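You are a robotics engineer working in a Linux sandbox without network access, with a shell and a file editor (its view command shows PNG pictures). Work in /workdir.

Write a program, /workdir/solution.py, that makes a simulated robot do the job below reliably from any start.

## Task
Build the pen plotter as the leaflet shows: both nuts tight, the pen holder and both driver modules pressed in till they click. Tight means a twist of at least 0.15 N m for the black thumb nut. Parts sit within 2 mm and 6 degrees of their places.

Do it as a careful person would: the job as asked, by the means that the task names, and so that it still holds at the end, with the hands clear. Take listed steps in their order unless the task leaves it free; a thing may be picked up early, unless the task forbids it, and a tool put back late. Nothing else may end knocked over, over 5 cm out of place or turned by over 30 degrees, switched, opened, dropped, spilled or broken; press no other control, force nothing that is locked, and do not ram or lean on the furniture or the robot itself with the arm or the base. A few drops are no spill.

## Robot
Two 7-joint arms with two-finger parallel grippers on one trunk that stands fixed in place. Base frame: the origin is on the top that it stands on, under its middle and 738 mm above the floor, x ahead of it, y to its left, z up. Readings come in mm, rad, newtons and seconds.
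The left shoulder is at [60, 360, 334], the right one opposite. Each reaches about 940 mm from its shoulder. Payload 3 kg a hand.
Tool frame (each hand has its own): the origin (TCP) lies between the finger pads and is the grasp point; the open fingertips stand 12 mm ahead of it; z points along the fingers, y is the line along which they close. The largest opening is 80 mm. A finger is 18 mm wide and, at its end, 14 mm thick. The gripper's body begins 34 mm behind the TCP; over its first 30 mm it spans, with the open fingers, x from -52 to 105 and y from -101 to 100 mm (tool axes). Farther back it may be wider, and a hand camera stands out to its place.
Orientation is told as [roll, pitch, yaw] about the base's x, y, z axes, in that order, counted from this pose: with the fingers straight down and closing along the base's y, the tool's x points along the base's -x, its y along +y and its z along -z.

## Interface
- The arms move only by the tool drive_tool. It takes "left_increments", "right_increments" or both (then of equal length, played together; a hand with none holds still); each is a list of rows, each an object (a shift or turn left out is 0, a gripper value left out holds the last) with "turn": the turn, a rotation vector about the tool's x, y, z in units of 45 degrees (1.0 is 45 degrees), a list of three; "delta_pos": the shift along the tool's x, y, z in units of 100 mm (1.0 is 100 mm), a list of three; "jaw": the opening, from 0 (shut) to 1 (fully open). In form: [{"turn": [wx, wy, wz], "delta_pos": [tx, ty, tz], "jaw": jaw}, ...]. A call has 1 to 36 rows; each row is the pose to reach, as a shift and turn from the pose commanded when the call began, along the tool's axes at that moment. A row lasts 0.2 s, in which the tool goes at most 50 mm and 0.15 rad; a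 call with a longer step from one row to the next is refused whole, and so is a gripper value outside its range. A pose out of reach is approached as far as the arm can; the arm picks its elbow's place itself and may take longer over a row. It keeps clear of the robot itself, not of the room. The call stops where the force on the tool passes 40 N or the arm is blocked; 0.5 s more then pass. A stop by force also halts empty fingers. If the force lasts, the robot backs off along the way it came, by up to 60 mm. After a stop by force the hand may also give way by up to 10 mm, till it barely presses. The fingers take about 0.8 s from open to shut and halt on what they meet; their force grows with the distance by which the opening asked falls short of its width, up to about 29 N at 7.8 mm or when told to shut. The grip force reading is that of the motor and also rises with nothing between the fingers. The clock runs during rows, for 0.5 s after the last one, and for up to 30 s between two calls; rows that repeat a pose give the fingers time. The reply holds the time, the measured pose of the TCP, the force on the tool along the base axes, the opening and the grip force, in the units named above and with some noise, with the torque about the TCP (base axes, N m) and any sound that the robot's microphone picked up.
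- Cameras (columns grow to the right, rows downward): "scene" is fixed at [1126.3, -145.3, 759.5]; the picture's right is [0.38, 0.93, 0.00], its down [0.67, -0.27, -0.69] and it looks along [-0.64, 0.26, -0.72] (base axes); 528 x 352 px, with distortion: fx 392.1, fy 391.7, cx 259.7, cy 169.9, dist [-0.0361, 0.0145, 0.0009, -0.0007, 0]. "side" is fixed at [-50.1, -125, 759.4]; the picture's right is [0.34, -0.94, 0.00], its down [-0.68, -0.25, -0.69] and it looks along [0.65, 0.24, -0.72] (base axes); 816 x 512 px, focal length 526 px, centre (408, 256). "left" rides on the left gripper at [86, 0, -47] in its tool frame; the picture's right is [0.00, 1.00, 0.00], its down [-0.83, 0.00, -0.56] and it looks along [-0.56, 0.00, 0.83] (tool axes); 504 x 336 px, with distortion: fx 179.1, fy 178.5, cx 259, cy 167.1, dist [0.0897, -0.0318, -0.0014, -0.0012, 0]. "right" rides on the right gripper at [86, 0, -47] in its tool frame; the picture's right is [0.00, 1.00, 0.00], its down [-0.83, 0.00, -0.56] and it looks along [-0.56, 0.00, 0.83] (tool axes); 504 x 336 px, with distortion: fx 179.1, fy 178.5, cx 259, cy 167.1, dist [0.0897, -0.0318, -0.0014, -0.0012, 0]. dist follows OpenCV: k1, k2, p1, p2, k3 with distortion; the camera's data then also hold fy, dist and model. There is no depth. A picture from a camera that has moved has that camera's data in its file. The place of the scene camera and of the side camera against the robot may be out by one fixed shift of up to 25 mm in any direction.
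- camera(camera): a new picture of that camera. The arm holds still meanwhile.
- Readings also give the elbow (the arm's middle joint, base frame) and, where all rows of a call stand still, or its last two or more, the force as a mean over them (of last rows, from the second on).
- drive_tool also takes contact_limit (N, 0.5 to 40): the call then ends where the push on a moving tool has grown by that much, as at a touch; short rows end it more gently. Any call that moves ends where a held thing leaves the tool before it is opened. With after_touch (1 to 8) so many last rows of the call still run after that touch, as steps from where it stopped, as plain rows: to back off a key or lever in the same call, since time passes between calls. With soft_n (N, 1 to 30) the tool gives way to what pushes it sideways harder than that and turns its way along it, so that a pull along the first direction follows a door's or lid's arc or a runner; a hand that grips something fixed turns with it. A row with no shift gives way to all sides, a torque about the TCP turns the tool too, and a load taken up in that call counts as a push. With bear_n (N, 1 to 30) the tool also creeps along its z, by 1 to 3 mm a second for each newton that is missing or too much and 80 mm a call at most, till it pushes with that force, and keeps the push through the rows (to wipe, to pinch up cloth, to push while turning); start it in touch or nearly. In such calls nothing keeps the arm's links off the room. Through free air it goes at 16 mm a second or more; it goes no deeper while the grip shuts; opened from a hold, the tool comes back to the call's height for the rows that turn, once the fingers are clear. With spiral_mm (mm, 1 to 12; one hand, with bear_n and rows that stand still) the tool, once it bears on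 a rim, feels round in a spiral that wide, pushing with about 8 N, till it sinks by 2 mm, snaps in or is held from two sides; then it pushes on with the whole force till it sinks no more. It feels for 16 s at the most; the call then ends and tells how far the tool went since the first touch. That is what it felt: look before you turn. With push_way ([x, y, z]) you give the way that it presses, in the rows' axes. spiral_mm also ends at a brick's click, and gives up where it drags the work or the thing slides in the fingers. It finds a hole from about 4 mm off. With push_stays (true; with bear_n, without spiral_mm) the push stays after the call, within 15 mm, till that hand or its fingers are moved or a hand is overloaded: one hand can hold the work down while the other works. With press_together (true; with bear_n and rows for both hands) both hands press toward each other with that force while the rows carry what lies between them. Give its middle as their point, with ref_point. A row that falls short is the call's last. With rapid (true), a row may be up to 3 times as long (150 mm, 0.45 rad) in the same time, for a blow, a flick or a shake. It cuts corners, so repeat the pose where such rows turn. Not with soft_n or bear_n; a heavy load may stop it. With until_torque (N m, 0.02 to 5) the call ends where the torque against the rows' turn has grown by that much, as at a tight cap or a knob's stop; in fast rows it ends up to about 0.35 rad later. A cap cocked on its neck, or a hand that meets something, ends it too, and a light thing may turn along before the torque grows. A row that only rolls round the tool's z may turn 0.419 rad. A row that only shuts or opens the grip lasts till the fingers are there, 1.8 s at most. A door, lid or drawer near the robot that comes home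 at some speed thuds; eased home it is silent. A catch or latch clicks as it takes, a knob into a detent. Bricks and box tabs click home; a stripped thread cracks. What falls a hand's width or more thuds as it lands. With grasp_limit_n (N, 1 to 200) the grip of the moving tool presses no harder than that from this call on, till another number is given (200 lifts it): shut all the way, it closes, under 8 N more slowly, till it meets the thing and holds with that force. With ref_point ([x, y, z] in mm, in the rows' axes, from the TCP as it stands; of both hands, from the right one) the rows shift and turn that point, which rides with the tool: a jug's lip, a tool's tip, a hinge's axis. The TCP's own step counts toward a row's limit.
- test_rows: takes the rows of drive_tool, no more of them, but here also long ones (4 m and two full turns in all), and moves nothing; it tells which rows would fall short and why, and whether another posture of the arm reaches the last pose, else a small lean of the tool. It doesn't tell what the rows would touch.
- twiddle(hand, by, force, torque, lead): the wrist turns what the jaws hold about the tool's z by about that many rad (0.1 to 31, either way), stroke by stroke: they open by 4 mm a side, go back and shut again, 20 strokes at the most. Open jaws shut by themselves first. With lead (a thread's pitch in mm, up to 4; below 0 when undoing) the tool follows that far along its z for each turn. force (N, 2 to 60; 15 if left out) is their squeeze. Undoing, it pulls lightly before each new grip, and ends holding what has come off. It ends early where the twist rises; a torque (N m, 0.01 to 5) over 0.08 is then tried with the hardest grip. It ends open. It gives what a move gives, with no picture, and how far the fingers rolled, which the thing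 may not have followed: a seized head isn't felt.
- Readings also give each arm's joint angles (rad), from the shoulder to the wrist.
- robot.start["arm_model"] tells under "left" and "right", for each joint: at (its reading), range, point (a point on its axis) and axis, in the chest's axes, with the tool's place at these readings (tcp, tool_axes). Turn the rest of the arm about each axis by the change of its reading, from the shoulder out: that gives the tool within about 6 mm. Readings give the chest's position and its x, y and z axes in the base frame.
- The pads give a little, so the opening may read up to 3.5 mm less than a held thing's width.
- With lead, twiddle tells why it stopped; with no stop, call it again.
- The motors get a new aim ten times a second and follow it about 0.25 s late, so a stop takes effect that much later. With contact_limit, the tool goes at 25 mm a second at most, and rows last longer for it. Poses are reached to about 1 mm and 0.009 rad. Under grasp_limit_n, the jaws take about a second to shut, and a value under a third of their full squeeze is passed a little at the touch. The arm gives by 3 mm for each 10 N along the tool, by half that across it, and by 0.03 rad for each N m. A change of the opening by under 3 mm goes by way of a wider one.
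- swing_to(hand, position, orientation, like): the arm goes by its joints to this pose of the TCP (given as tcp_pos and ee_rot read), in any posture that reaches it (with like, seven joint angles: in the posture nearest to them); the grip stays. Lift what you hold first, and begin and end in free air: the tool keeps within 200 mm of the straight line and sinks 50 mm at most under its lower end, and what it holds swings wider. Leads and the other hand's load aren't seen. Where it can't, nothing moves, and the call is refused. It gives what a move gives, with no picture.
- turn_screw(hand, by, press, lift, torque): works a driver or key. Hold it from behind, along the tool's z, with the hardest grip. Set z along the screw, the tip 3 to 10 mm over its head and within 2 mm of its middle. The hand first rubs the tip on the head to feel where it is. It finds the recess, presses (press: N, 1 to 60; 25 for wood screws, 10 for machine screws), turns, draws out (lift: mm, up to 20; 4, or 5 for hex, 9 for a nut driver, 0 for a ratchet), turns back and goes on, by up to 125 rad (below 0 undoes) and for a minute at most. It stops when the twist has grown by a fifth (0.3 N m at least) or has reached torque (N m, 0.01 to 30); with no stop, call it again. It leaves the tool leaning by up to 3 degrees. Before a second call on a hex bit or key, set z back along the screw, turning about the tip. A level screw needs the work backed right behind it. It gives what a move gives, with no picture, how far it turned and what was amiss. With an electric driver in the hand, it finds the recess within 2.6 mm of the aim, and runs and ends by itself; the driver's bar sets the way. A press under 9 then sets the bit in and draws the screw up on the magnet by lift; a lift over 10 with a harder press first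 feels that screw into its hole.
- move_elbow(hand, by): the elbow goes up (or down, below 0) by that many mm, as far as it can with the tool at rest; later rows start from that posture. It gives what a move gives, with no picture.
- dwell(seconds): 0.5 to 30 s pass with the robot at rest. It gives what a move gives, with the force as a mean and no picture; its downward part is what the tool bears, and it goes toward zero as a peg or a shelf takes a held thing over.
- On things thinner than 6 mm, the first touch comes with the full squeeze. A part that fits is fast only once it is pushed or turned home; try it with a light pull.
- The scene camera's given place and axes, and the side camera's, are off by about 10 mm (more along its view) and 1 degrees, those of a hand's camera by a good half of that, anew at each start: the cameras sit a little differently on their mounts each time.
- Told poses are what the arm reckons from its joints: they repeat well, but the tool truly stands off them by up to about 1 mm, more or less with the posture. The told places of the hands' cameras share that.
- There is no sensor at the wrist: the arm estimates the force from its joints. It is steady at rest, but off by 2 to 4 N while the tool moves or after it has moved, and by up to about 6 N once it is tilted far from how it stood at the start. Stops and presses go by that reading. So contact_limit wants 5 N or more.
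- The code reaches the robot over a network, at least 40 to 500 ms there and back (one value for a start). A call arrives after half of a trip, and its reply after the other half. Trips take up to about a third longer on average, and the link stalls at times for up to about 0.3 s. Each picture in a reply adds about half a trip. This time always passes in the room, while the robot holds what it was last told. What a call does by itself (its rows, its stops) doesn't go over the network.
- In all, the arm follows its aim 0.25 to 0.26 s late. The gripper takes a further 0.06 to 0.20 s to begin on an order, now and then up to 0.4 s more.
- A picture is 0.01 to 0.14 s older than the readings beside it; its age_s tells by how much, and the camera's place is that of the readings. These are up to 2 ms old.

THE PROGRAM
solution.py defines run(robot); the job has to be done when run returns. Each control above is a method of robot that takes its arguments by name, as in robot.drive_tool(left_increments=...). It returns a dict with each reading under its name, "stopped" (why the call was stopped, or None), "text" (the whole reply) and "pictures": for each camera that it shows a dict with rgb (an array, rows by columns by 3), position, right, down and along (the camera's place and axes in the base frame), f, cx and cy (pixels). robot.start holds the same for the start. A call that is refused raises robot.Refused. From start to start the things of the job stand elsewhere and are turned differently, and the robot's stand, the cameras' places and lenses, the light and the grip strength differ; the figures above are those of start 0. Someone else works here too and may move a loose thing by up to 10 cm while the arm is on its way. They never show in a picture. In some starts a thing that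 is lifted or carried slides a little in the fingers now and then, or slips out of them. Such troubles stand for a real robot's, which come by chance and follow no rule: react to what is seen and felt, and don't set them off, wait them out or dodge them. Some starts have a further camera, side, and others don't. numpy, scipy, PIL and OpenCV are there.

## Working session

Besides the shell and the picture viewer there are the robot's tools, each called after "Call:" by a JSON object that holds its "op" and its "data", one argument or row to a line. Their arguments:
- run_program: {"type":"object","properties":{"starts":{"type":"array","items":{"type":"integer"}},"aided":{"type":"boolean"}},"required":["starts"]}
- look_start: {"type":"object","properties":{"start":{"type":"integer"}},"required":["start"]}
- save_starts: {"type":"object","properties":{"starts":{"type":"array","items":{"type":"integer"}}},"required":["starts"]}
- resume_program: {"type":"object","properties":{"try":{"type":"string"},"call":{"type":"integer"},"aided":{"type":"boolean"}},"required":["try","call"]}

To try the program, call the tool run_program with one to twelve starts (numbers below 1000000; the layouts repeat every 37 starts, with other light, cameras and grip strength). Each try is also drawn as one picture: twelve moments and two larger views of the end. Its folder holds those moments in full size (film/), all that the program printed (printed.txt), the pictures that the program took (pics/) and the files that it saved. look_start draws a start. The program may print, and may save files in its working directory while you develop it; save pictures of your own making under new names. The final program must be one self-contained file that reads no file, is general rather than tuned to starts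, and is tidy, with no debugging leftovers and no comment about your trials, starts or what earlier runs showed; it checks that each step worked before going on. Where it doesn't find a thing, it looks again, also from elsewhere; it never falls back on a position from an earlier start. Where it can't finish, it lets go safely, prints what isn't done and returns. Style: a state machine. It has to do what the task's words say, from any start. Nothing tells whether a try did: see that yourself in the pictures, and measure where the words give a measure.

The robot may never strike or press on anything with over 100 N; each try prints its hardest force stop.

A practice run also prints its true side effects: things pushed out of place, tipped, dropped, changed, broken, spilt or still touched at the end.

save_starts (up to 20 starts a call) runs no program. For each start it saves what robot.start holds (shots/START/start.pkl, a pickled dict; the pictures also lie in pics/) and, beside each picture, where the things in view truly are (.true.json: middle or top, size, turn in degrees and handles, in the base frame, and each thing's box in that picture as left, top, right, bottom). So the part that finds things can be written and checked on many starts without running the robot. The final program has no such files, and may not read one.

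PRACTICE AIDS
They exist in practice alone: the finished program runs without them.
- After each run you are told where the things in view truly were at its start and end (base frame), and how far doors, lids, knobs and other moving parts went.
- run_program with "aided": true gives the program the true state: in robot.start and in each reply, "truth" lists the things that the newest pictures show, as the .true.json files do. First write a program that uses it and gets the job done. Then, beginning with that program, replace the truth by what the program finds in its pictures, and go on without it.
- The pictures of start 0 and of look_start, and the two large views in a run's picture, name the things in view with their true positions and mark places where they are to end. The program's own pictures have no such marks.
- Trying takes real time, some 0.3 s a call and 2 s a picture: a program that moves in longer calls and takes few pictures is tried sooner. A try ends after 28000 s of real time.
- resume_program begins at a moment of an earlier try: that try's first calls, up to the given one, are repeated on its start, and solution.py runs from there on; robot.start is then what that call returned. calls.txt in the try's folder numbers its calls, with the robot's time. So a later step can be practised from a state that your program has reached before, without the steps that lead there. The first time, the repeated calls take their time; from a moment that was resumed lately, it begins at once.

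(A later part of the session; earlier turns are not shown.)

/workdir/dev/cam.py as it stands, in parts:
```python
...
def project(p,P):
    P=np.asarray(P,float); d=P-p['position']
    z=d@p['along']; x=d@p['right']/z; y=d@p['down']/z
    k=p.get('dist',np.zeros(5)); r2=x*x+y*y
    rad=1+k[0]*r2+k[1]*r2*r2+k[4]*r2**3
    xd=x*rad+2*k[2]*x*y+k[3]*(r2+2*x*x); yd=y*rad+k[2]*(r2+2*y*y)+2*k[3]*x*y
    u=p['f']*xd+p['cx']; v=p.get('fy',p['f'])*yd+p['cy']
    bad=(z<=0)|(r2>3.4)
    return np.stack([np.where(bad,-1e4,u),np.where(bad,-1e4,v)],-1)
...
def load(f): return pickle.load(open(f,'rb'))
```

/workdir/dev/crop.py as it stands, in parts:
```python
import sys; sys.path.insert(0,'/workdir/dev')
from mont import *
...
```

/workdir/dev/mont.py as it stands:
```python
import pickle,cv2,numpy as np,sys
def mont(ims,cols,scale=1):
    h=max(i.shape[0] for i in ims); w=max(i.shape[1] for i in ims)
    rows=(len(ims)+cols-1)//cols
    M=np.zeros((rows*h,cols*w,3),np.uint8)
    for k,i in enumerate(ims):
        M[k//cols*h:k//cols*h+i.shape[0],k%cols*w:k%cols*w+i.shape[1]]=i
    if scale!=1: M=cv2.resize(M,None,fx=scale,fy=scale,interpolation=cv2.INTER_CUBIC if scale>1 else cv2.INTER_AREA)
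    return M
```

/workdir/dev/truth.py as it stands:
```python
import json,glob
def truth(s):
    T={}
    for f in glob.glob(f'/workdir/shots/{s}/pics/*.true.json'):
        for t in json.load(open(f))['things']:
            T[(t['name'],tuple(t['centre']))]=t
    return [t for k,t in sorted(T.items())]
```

View /workdir/v/a.png

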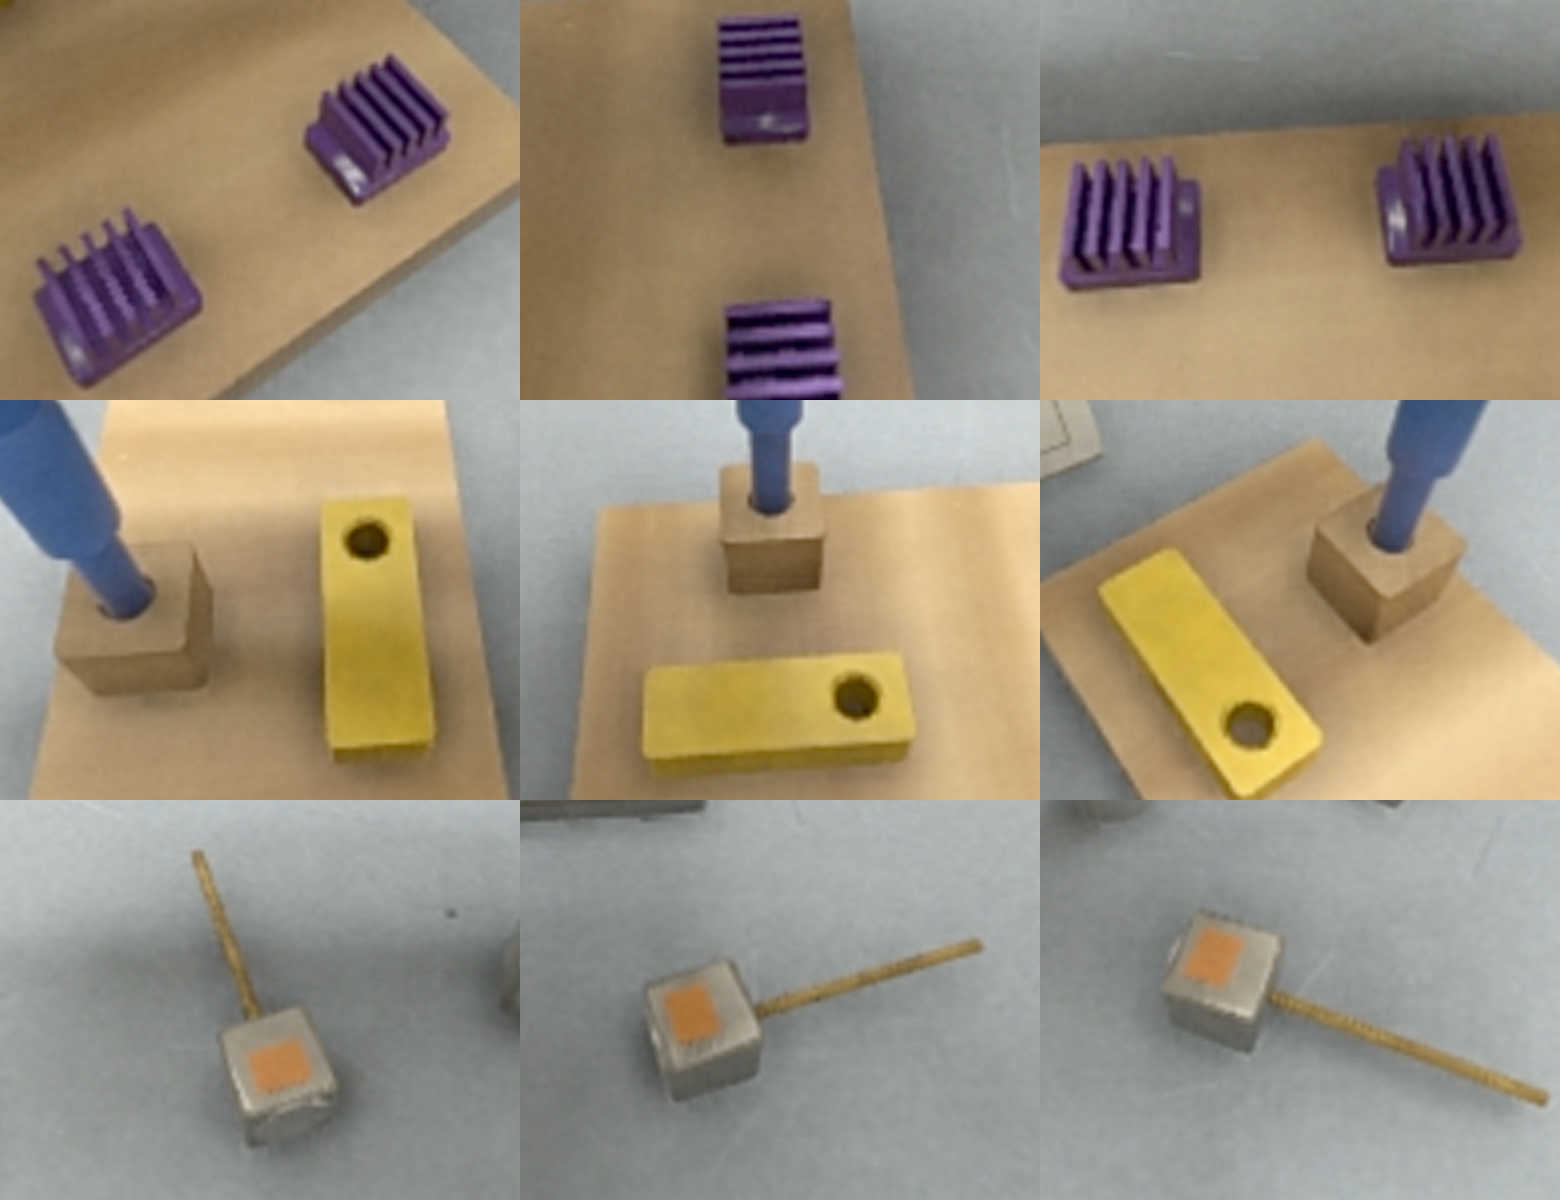

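View /workdir/v/b.png

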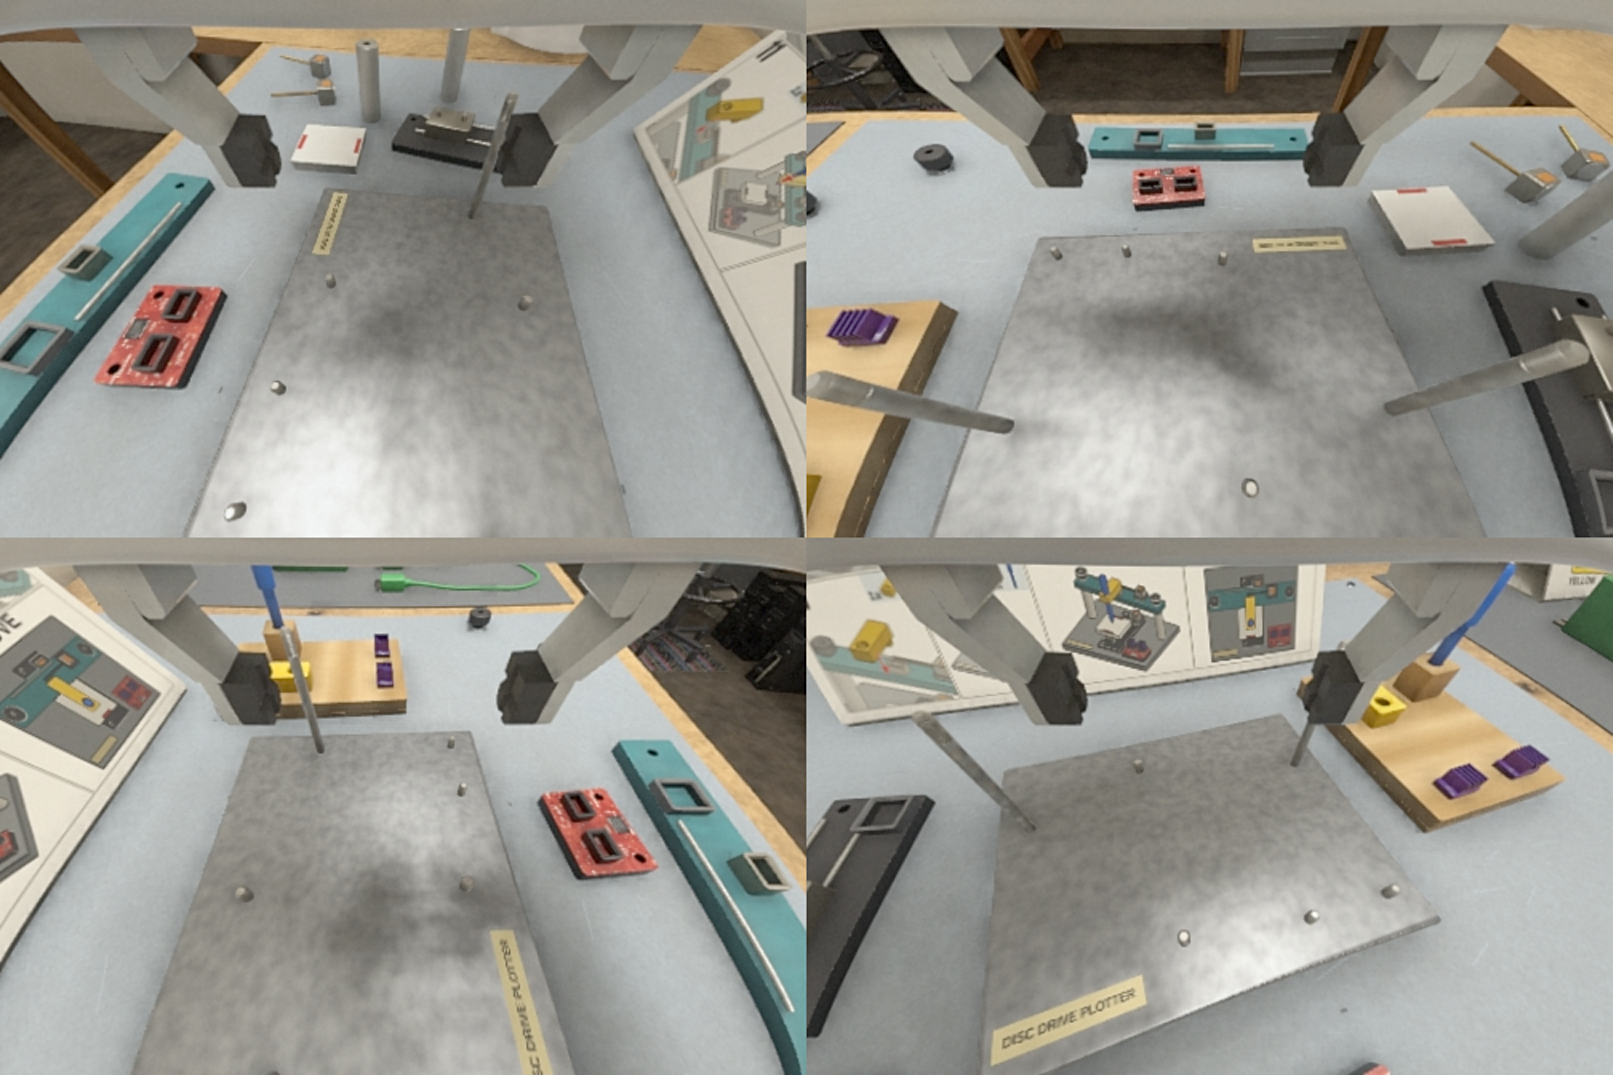

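```bash
cd /workdir; mkdir -p src; cat > src/a_geometry.py <<'E'
import itertools
import re

import cv2
import numpy as np
from scipy import ndimage
from scipy.spatial import cKDTree
from scipy.spatial.transform import Rotation

# ----------------------------------------------------------------------------
# Poses: 4 x 4 matrices, lengths in mm, angles in degrees unless said otherwise
# ----------------------------------------------------------------------------

X, Y, Z = np.eye(3)
inv = np.linalg.inv
norm = np.linalg.norm


def frame(rotation, origin=(0, 0, 0)):
    T = np.eye(4)
    T[:3, :3], T[:3, 3] = rotation, origin
    return T


def pose(x=0, y=0, z=0, yaw=0, pitch=0, roll=0):
    return frame(Rotation.from_euler('xyz', [roll, pitch, yaw], degrees=True).as_matrix(), (x, y, z))


def from_twist(twist):
    """The pose of a shift (mm) followed by a rotation vector (rad)."""
    return frame(Rotation.from_rotvec(twist[3:]).as_matrix(), twist[:3])


def to_twist(T):
    return np.r_[T[:3, 3], Rotation.from_matrix(T[:3, :3]).as_rotvec()]


def apply(T, points):
    return np.asarray(points, float) @ T[:3, :3].T + T[:3, 3]


def shifted(T, shift):
    return frame(T[:3, :3], T[:3, 3] + shift)


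def raised(T, height):
    return shifted(T, Z * height)


def yaw_of(T):
    return np.degrees(np.arctan2(T[1, 0], T[0, 0]))


def lean_of(T):
    return np.degrees(np.arccos(np.clip(T[2, 2], -1, 1)))


def wrap(angle):
    return (angle + 180) % 360 - 180


def apart(A, B):
    """Distance and angle between two poses."""
    twist = to_twist(inv(A) @ B)
    return norm(twist[:3]), np.degrees(norm(twist[3:]))


def between(A, B, share):
    return A @ from_twist(to_twist(inv(A) @ B) * share)


def spread(shift, turn):
    """Standard deviations of a pose: three shifts (mm) and three turns (degrees)."""
    return np.r_[np.broadcast_to(shift, 3), np.radians(np.broadcast_to(turn, 3))]


E
cat > src/b_shape.py <<'E'
# ----------------------------------------------------------------------------
# Shapes: boxes and round bars, with the edges that a picture shows of them
# ----------------------------------------------------------------------------

EDGE_STEP = 1.5


class Shape:
    def __init__(self):
        self.boxes = np.zeros((0, 2, 3))
        self.bars = []
        self.points = np.zeros((0, 3))
        self.tangents = np.zeros((0, 3))

    def line(self, a, b, trim=1.5):
        a, b = np.array(a, float), np.array(b, float)
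        length = norm(b - a)
        if length > 2 * trim + 1:
            steps = np.linspace(trim, length - trim, int(length / EDGE_STEP + 0.37))
            self._add_edge(a + np.outer(steps / length, b - a), (b - a) / length)
        return self

    def rectangle(self, x, y, z, width, depth):
        corners = [(x + i * width / 2, y + j * depth / 2, z) for i, j in ((-1, -1), (1, -1), (1, 1), (-1, 1))]
        for k in range(4):
            self.line(corners[k - 1], corners[k])
        return self

    def circle(self, x, y, z, diameter):
        angles = np.linspace(0, 2 * np.pi, max(16, int(np.pi * diameter / EDGE_STEP)), endpoint=False)
        cos, sin, nil = np.cos(angles), np.sin(angles), 0 * angles
        self._add_edge(np.c_[cos, sin, nil] * diameter / 2 + (x, y, z), np.c_[-sin, cos, nil])
        return self

    def solid(self, x, y, foot, top, width, depth):
        corners = [(x - width / 2, y - depth / 2, foot), (x + width / 2, y + depth / 2, top)]
        self.boxes = np.concatenate([self.boxes, [corners]])
        return self

    def outline(self, x, y, foot, top, width, depth, foot_edge):
        self.rectangle(x, y, top, width, depth)
        if foot_edge:
            self.rectangle(x, y, foot, width, depth)
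        return self

    def block(self, x, y, foot, top, width, depth, foot_edge=True):
        return self.solid(x, y, foot, top, width, depth).outline(x, y, foot, top, width, depth, foot_edge)

    def pocket(self, x, y, foot, top, width, depth, wall, mouth):
        """Four walls round a hollow whose visible rim lies `mouth` under their top."""
        for side in (-1, 1):
            self.solid(x + side * (width - wall) / 2, y, foot, top - mouth, wall, depth)
            self.solid(x, y + side * (depth - wall) / 2, foot, top - mouth, width, wall)
            self.solid(x + side * (width - 1) / 2, y, foot, top, 1, depth)
            self.solid(x, y + side * (depth - 1) / 2, foot, top, width, 1)
        self.rectangle(x, y, top - mouth, width - 2 * wall, depth - 2 * wall)
        return self.outline(x, y, foot, top, width, depth, True)

    def bar(self, start, axis, length, diameter):
        """A cylinder from `start` along the axis with that index."""
        self.bars.append((np.array(start, float), axis, length, diameter / 2))
        return self

    def _add_edge(self, points, tangents):
        self.points = np.vstack([self.points, points])
        self.tangents = np.vstack([self.tangents, np.broadcast_to(tangents, points.shape)])

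    def edges(self, eye):
        """Points and tangents of all edges, the flanks of the bars as seen from `eye` included."""
        points, tangents = [self.points], [self.tangents]
        for start, axis, length, radius in self.bars:
            along = np.eye(3)[axis]
            toward = (eye - start) * (1 - along)
            distance = norm(toward)
            if distance < radius + 2:
                continue
            toward /= distance
            cos = radius / distance
            steps = np.linspace(1, length - 1, max(2, int(length / EDGE_STEP + 0.37)))
            for side in (-1, 1):
                flank = radius * (cos * toward + side * np.sqrt(1 - cos * cos) * np.cross(along, toward))
                points.append(start + flank + np.outer(steps, along))
                tangents.append(np.tile(along, (len(steps), 1)))
        return np.vstack(points), np.vstack(tangents)

    def hides(self, eye, points, margin):
        """Which of the points are hidden from `eye` by this shape, grown by `margin`."""
        rays = points - eye
        rays = np.where(np.abs(rays) < 1e-9, 1e-9, rays)
        ends = 1 - max(0.5, 3 * margin) / norm(rays, axis=1)
        a = (self.boxes[:, None, 0] - margin - eye) / rays
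        b = (self.boxes[:, None, 1] + margin - eye) / rays
        enter, leave = np.minimum(a, b).max(2), np.maximum(a, b).min(2)
        hidden = (np.maximum(enter, 0) < np.minimum(leave, ends)).any(0)
        for start, axis, length, radius in self.bars:
            across = [k for k in range(3) if k != axis]
            offset, flat = (eye - start)[across], rays[:, across]
            square = (flat * flat).sum(1)
            middle = -(flat @ offset) / square
            half = middle ** 2 - (offset @ offset - (radius + margin) ** 2) / square
            half = np.sqrt(np.maximum(half, 0))
            a = (start[axis] - margin - eye[axis]) / rays[:, axis]
            b = (start[axis] + length + margin - eye[axis]) / rays[:, axis]
            enter, leave = np.maximum(middle - half, np.minimum(a, b)), np.minimum(middle + half, np.maximum(a, b))
            hidden |= np.maximum(enter, 0) < np.minimum(leave, ends)
        return hidden


E
cat > src/d_fit.py <<'E'
# ----------------------------------------------------------------------------
# Measuring: shapes are fitted to the edges in the pictures
# ----------------------------------------------------------------------------

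PIXEL_SPREAD = 1.0
LEAST_EDGE = 5.0


class Unknown:
    """A pose that is being estimated, with its prior; a spread of 0 holds that axis fixed."""

    def __init__(self, prior, deviations, start=None):
        self.prior = prior.copy()
        self.T = (prior if start is None else start).copy()
        self.deviations = np.maximum(deviations, 1e-6)
        self.error = self.deviations


def chained(links):
    """The product of a chain of poses and unknowns, and the frame of each unknown in it."""
    T, frames = np.eye(4), []
    for link in links:
        T = T @ (link.T if isinstance(link, Unknown) else link)
        if isinstance(link, Unknown):
            frames.append((link, T))
    return T, frames


class View:
    """A picture, its lens, and the chain of poses that leads to its camera."""

    def __init__(self, picture):
        self.rgb = picture['rgb'].astype(np.float32)
        self.height, self.width = self.rgb.shape[:2]
        self.focal = np.array([picture['f'], picture.get('fy', picture['f'])])
        self.centre = np.array([picture['cx'], picture['cy']])
        self.distortion = np.array(picture.get('dist', np.zeros(5)), float)
        axes = np.column_stack([picture['right'], picture['down'], picture['along']])
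        self.told = frame(Rotation.from_matrix(axes).as_matrix(), picture['position'])
        self.links = [self.told]
        self.tool = None
        self.blockers = []

    @property
    def camera(self):
        return chained(self.links)[0]

    def pixels(self, points):
        """Pixel of each point (camera frame), and whether it lies in the picture."""
        depth = np.maximum(points[..., 2], 1e-3)
        x, y = points[..., 0] / depth, points[..., 1] / depth
        k1, k2, p1, p2, k3 = self.distortion
        r2 = np.minimum(x * x + y * y, 3.0)
        radial = 1 + r2 * (k1 + r2 * (k2 + r2 * k3))
        bent = np.stack([x * radial + 2 * p1 * x * y + p2 * (r2 + 2 * x * x),
                         y * radial + p1 * (r2 + 2 * y * y) + 2 * p2 * x * y], -1)
        uv = bent * self.focal + self.centre
        inside = (r2 < 3.0) & (uv > 4).all(-1) & (uv < (self.width - 5, self.height - 5)).all(-1)
        return uv, inside

    def project(self, points):
        return self.pixels(apply(inv(self.camera), points))

    def sample(self, image, uv):
        uv = np.clip(uv, -1e3, 1e4).astype(np.float32)
        return cv2.remap(image, uv[..., 0], uv[..., 1], cv2.INTER_CUBIC, borderMode=cv2.BORDER_REPLICATE)


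class Sight:
    """One shape, placed by a chain of poses, in one view; `others` (shape, chain) may hide it."""

    def __init__(self, view, shape, links, others=()):
        self.view, self.shape, self.links, self.others = view, shape, links, list(others)

    def to_camera(self):
        return inv(self.view.camera) @ chained(self.links)[0]

    def choose_edges(self):
        """Keeps the edge points that the view shows, clear of each other."""
        M = self.to_camera()
        eye = inv(M)[:3, 3]
        points, tangents = self.shape.edges(eye)
        uv, inside = self.view.pixels(apply(M, points))
        way = self.view.pixels(apply(M, points + 0.2 * tangents))[0] - uv
        keep = np.flatnonzero(inside & (norm(way, axis=1) > 0.04))
        keep = keep[~self.shape.hides(eye, points[keep], -0.15)]
        for shape, links in self.others + self.view.blockers:
            N = inv(chained(links)[0]) @ chained(self.links)[0]
            keep = keep[~shape.hides(apply(N, eye), apply(N, points[keep]), 0.4)]
        uv, way = uv[keep], way[keep] / norm(way[keep], axis=1)[:, None]
        normals = np.c_[-way[:, 1], way[:, 0]]
        clear = np.ones(len(keep), bool)
        if len(keep):
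            i, j = cKDTree(uv).query_pairs(3.0, output_type='ndarray').T
            gap = np.abs(((uv[j] - uv[i]) * normals[i]).sum(1))
            crowded = (gap > 0.6) & (gap < 2.2) & (np.abs((way[i] * way[j]).sum(1)) > 0.95)
            clear[np.r_[i[crowded], j[crowded]]] = False
        self.chosen = keep[clear]
        self.points, self.normals = points[self.chosen], normals[clear]

    def match(self, reach):
        """Finds for each edge point the picture's edge within `reach` pixels across it."""
        self.choose_edges()
        self.found, self.strength = np.zeros((0, 2)), np.zeros(0)
        if not len(self.points):
            return
        uv = self.view.pixels(apply(self.to_camera(), self.points))[0]
        steps = np.arange(-reach - 1, reach + 1.01, 0.5)
        across = uv[:, None] + steps[:, None] * self.normals[:, None]
        along = self.normals[:, None, ::-1] * (1, -1)
        profile = sum(self.view.sample(self.view.rgb, across + k * along) for k in (-1, 0, 1)) / 3
        slope = norm(profile[:, 2:] - profile[:, :-2], axis=2)
        left, middle, right = slope[:, :-2], slope[:, 1:-1], slope[:, 2:]
        steps = steps[2:-2]
        merit = np.sqrt(middle) * ((middle >= left) & (middle > right)) * np.exp(-(steps / reach) ** 2)
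        best = np.arange(len(uv)), merit.argmax(1)
        fine = 0.25 * (right - left)[best] / np.maximum((2 * middle - left - right)[best], 1e-3)
        self.found = uv + (steps[best[1]] + np.clip(fine, -0.25, 0.25))[:, None] * self.normals
        self.strength = np.where(merit[best] > 0, middle[best], 0)

    def misfit(self, points=None):
        uv = self.view.pixels(apply(self.to_camera(), self.points if points is None else points))[0]
        return ((uv - self.found) * self.normals).sum(1)

    def weights(self, misfit, scale):
        trust = np.clip((self.strength - LEAST_EDGE) / (3 * LEAST_EDGE), 0, 1)
        return trust / (1 + (misfit / scale) ** 2) ** 2 / PIXEL_SPREAD ** 2

    def gradients(self):
        """The misfit, and its derivative by the twist of each unknown that takes part."""
        T, movers = chained(self.links)
        misfit = self.misfit()
        slope = np.stack([self.misfit(self.points + 0.01 * axis) - misfit for axis in np.eye(3)], 1) / 0.01
        derivatives = []
        for sign, frames in ((1, movers), (-1, chained(self.view.links)[1])):
            for unknown, F in frames:
                N = inv(F) @ T
                g = sign * slope @ N[:3, :3].T
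                derivatives.append((unknown, np.hstack([g, np.cross(apply(N, self.points), g)])))
        return misfit, derivatives

    def agreeing(self):
        """The number of edge points that lie on an edge of the picture."""
        return int(((np.abs(self.misfit()) < 0.8) & (self.strength > LEAST_EDGE)).sum()) if len(self.points) else 0


def agreement(sights):
    return sum(s.agreeing() for s in sights) / max(20, sum(len(s.points) for s in sights))


def fit(sights, unknowns, reaches=(5, 3, 2, 1.5)):
    """Robust least squares over the unknowns; gives the share of edge points that agree."""
    slot = {id(u): slice(6 * k, 6 * k + 6) for k, u in enumerate(unknowns)}
    deviations = np.concatenate([u.deviations for u in unknowns])
    for reach in reaches:
        for sight in sights:
            sight.match(reach)
        for scale in (0.8 * reach, 0.5 * reach, 0.4 * reach):
            H = np.eye(len(deviations))
            b = np.concatenate([to_twist(inv(u.T) @ u.prior) for u in unknowns]) / deviations
            for sight in sights:
                if len(sight.points):
                    misfit, derivatives = sight.gradients()
                    J = np.zeros((len(misfit), len(deviations)))
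                    for unknown, derivative in derivatives:
                        if id(unknown) in slot:
                            J[:, slot[id(unknown)]] += derivative * unknown.deviations
                    weighted = J.T * sight.weights(misfit, scale)
                    H += weighted @ J
                    b -= weighted @ misfit
            step = np.linalg.solve(H, b) * deviations
            for u in unknowns:
                u.T = u.T @ from_twist(step[slot[id(u)]])
    errors = np.sqrt(np.diag(inv(H))) * deviations
    for u in unknowns:
        u.error = errors[slot[id(u)]]
    return agreement(sights)


E
cat > dev/meas.py <<'E'
import sys,pickle,glob,os; sys.path.insert(0,'/workdir/dev')
exec(open('/workdir/src/a_geometry.py').read()+open('/workdir/src/b_shape.py').read()+open('/workdir/src/d_fit.py').read())
from mont import mont
from truth import truth
np.set_printoptions(precision=2,suppress=True,linewidth=170)
a=np.arctan2(0.563,0.8265)
CAMERA=frame(np.column_stack([[0,1,0],[-np.cos(a),0,-np.sin(a)],[-np.sin(a),0,np.cos(a)]]),(86,0,-47))
def fingers(gap):
    s=Shape()
    for side in (-1,1):
        s.solid(0,side*(gap/2+7.5),-14,13,21,16); s.solid(0,side*(gap/2+17),-50,-8,26,30)
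    s.solid(0,0,-100,-40,66,204)
    return s
def mkview(f,mount,gap=80,slack=(0.5,0.1)):
    p=pickle.load(open(f,'rb')); v=View(p); v.name=os.path.basename(f)[:-4]
    v.tool=v.told@inv(CAMERA); v.slack=Unknown(np.eye(4),spread(*slack))
    v.links=[v.tool,v.slack,CAMERA,mount]; v.blockers=[(fingers(gap),[v.tool,v.slack])]
    return v
def draw(v,sights,sc=3,box=None):
    im=cv2.resize((255*(v.rgb/255)**0.7).astype(np.uint8)[:,:,::-1],None,fx=sc,fy=sc,interpolation=cv2.INTER_CUBIC)
    for s in sights:
        if s.view is not v or not len(s.points): continue
        uv=v.pixels(apply(s.to_camera(),s.points))[0]; m=s.misfit()
        for (x,y),mm,st in zip(uv,m,s.strength):
            col=(0,255,0) if abs(mm)<0.8 and st>LEAST_EDGE else (0,0,255)
            cv2.circle(im,(int(((x+.5)*sc-.5)*16),int(((y+.5)*sc-.5)*16)),14,col,-1,cv2.LINE_AA,4)
    if box is not None: im=im[max(0,box[1])*sc:box[3]*sc,max(0,box[0])*sc:box[2]*sc]
    return np.ascontiguousarray(im[::-1,::-1])
def ortho(v,T,x0,x1,y0,y1,z,res):
    xs,ys=np.meshgrid(np.arange(x0,x1,res),np.arange(y1,y0,-res))
    uv,ins=v.project(apply(T,np.stack([xs,ys,0*xs+z],-1)))
    im=(255*(np.clip(v.sample(v.rgb,uv),0,255)/255)**0.7).astype(np.uint8)[:,:,::-1]*ins[...,None].astype(np.uint8)
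    return np.ascontiguousarray(im)
def grid(im,x0,x1,y0,y1,res,step=10):
    for x in range(int(np.ceil(x0/step)*step),int(x1),step):
        u=int(round((x-x0)/res)); cv2.line(im,(u,0),(u,6),(0,255,255)); cv2.putText(im,str(x),(u-8,18),0,0.35,(0,255,255))
        for y in range(int(np.ceil(y0/step)*step),int(y1),step): cv2.circle(im,(u,int(round((y1-y)/res))),1,(0,255,255),-1)
    for y in range(int(np.ceil(y0/step)*step),int(y1),step):
        w=int(round((y1-y)/res)); cv2.putText(im,str(y),(2,w+3),0,0.35,(0,255,255))
    return im
E
cat > dev/m1.py <<'E'
from meas import *
D='/workdir/runs/006_start0/'
mount=Unknown(np.eye(4),spread(6,0.7))
views=[mkview(f,mount) for f in sorted(glob.glob(D+'*.pkl'))]
S={'base':(Shape().block(0,0,0,10,212,170,False),pose(554,218,2,2)),
'sled':(Shape().block(0,0,0,10,56,130,False),pose(357,238,2,-11)),
'gantry':(Shape().block(0,0,0,10,202,36,False),pose(553,13,2,-1)),
'ctrl':(Shape().block(0,0,0,10,58,42,False),pose(579,74,2,6)),
'holder':(Shape().block(0,0,10,24,22,60,False),pose(720,299,8,4))}
U={k:Unknown(T,spread([.5,.5,.5 if k=='holder' else 2],[0,0,.5])) for k,(s,T) in S.items()}
sights=[Sight(v,S[k][0],[U[k]]) for v in views for k in S if norm(v.told[:3,3]-U[k].T[:3,3])<300]
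print(fit(sights,[mount],(10,8,6,4,3)),to_twist(mount.T)*[1,1,1,57.3,57.3,57.3])
print(fit(sights,[mount]+list(U.values()),(4,3,2)),to_twist(mount.T)*[1,1,1,57.3,57.3,57.3])
print(fit(sights,[mount]+list(U.values())+[v.slack for v in views],(2,1.5)),to_twist(mount.T)*[1,1,1,57.3,57.3,57.3])
for k,u in U.items(): print(k,u.T[:3,3],yaw_of(u.T),agreement([s for s in sights if s.links[0] is u]))
V={v.name:v for v in views}
pickle.dump((mount.T,{k:u.T for k,u in U.items()}),open('/workdir/dev/m1.pkl','wb'))
cv2.imwrite('/workdir/v/a.png',mont([draw(V[n],sights,2) for n in ['sv03','base1']],1))
E
cd dev; time python3 m1.py
```

```text
0.39240251572327045 [-1.03  4.18 -4.59  0.49  0.02  0.14]
0.8550754075052049 [-0.74  4.35 -9.16  0.02  0.03  0.11]
0.9178558822046291 [-0.59  3.93 -8.35  0.02 -0.    0.1 ]
base [553.34 217.76   6.59] 2.2084107212368322 0.8874643874643875
sled [356.64 237.21  -0.34] -10.613907391625313 0.8714112414071977
gantry [552.99  12.81   1.69] -1.1953981946723335 0.9534701857282503
ctrl [578.55  73.86   0.61] 6.413850651822639 0.9613475177304964
holder [720.37 298.73   8.17] 3.933961121653582 0.983983983983984
real	0m4.119s
user	0m4.725s
sys	0m0.275s
```

View /workdir/v/a.png

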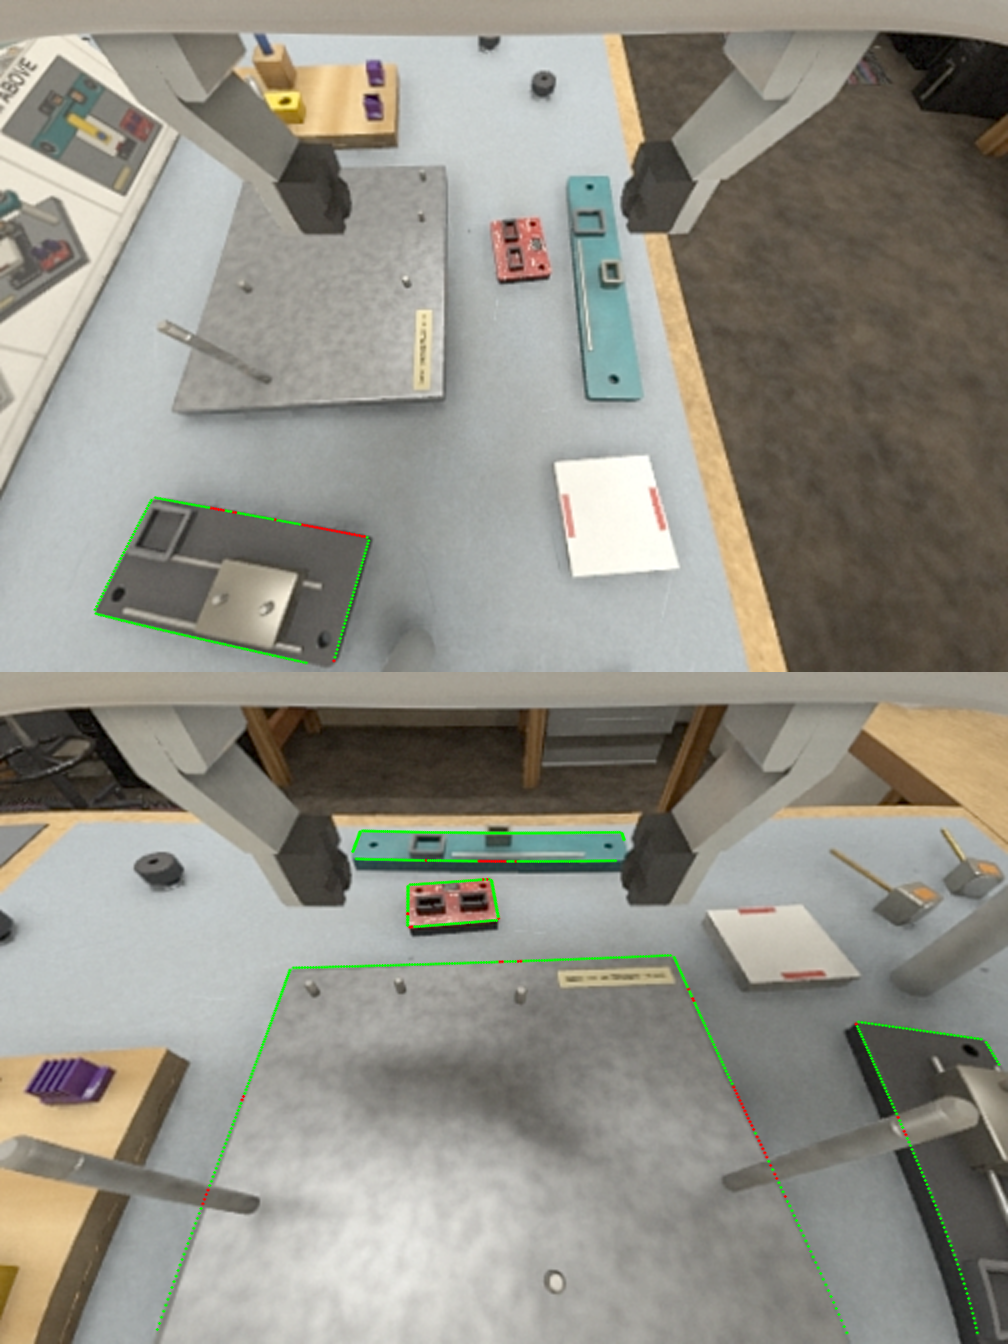

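```bash
cd /workdir/dev; cat > m2.py <<'E'
from meas import *
D='/workdir/runs/006_start0/'
M,U=pickle.load(open('m1.pkl','rb'))
mount=Unknown(M,spread(6,0.7))
V={os.path.basename(f)[:-4]:mkview(f,mount) for f in sorted(glob.glob(D+'*.pkl'))}
def o(v,k,b,z,res): return grid(ortho(V[v],U[k],*b,z,res),*b,res)
a=o('base3','base',(-115,115,-95,95),10,0.3); a2=o('base1','base',(-115,115,-95,95),10,0.3)
b=[o('sled1','sled',(-35,35,-70,70),z,0.2) for z in (10,15,25)]
c=[o('ctrl2','ctrl',(-35,35,-27,27),z,0.155) for z in (10,17)]
g=np.vstack([o('gantry1','gantry',(-105,105,-24,24),z,0.14) for z in (10,15,20)])
im=np.zeros((640+700,1540,3),np.uint8)
im[:a.shape[0],:a.shape[1]]=a; im[:a.shape[0],770:770+a.shape[1]]=a2
B=np.hstack(b); im[640:640+B.shape[0],:B.shape[1]]=B
C=np.vstack(c); im[640:640+C.shape[0],1060:1060+C.shape[1]]=C
cv2.imwrite('/workdir/v/a.png',im); cv2.imwrite('/workdir/v/b.png',g)
E
python3 m2.py
```

```text
(no output)
```

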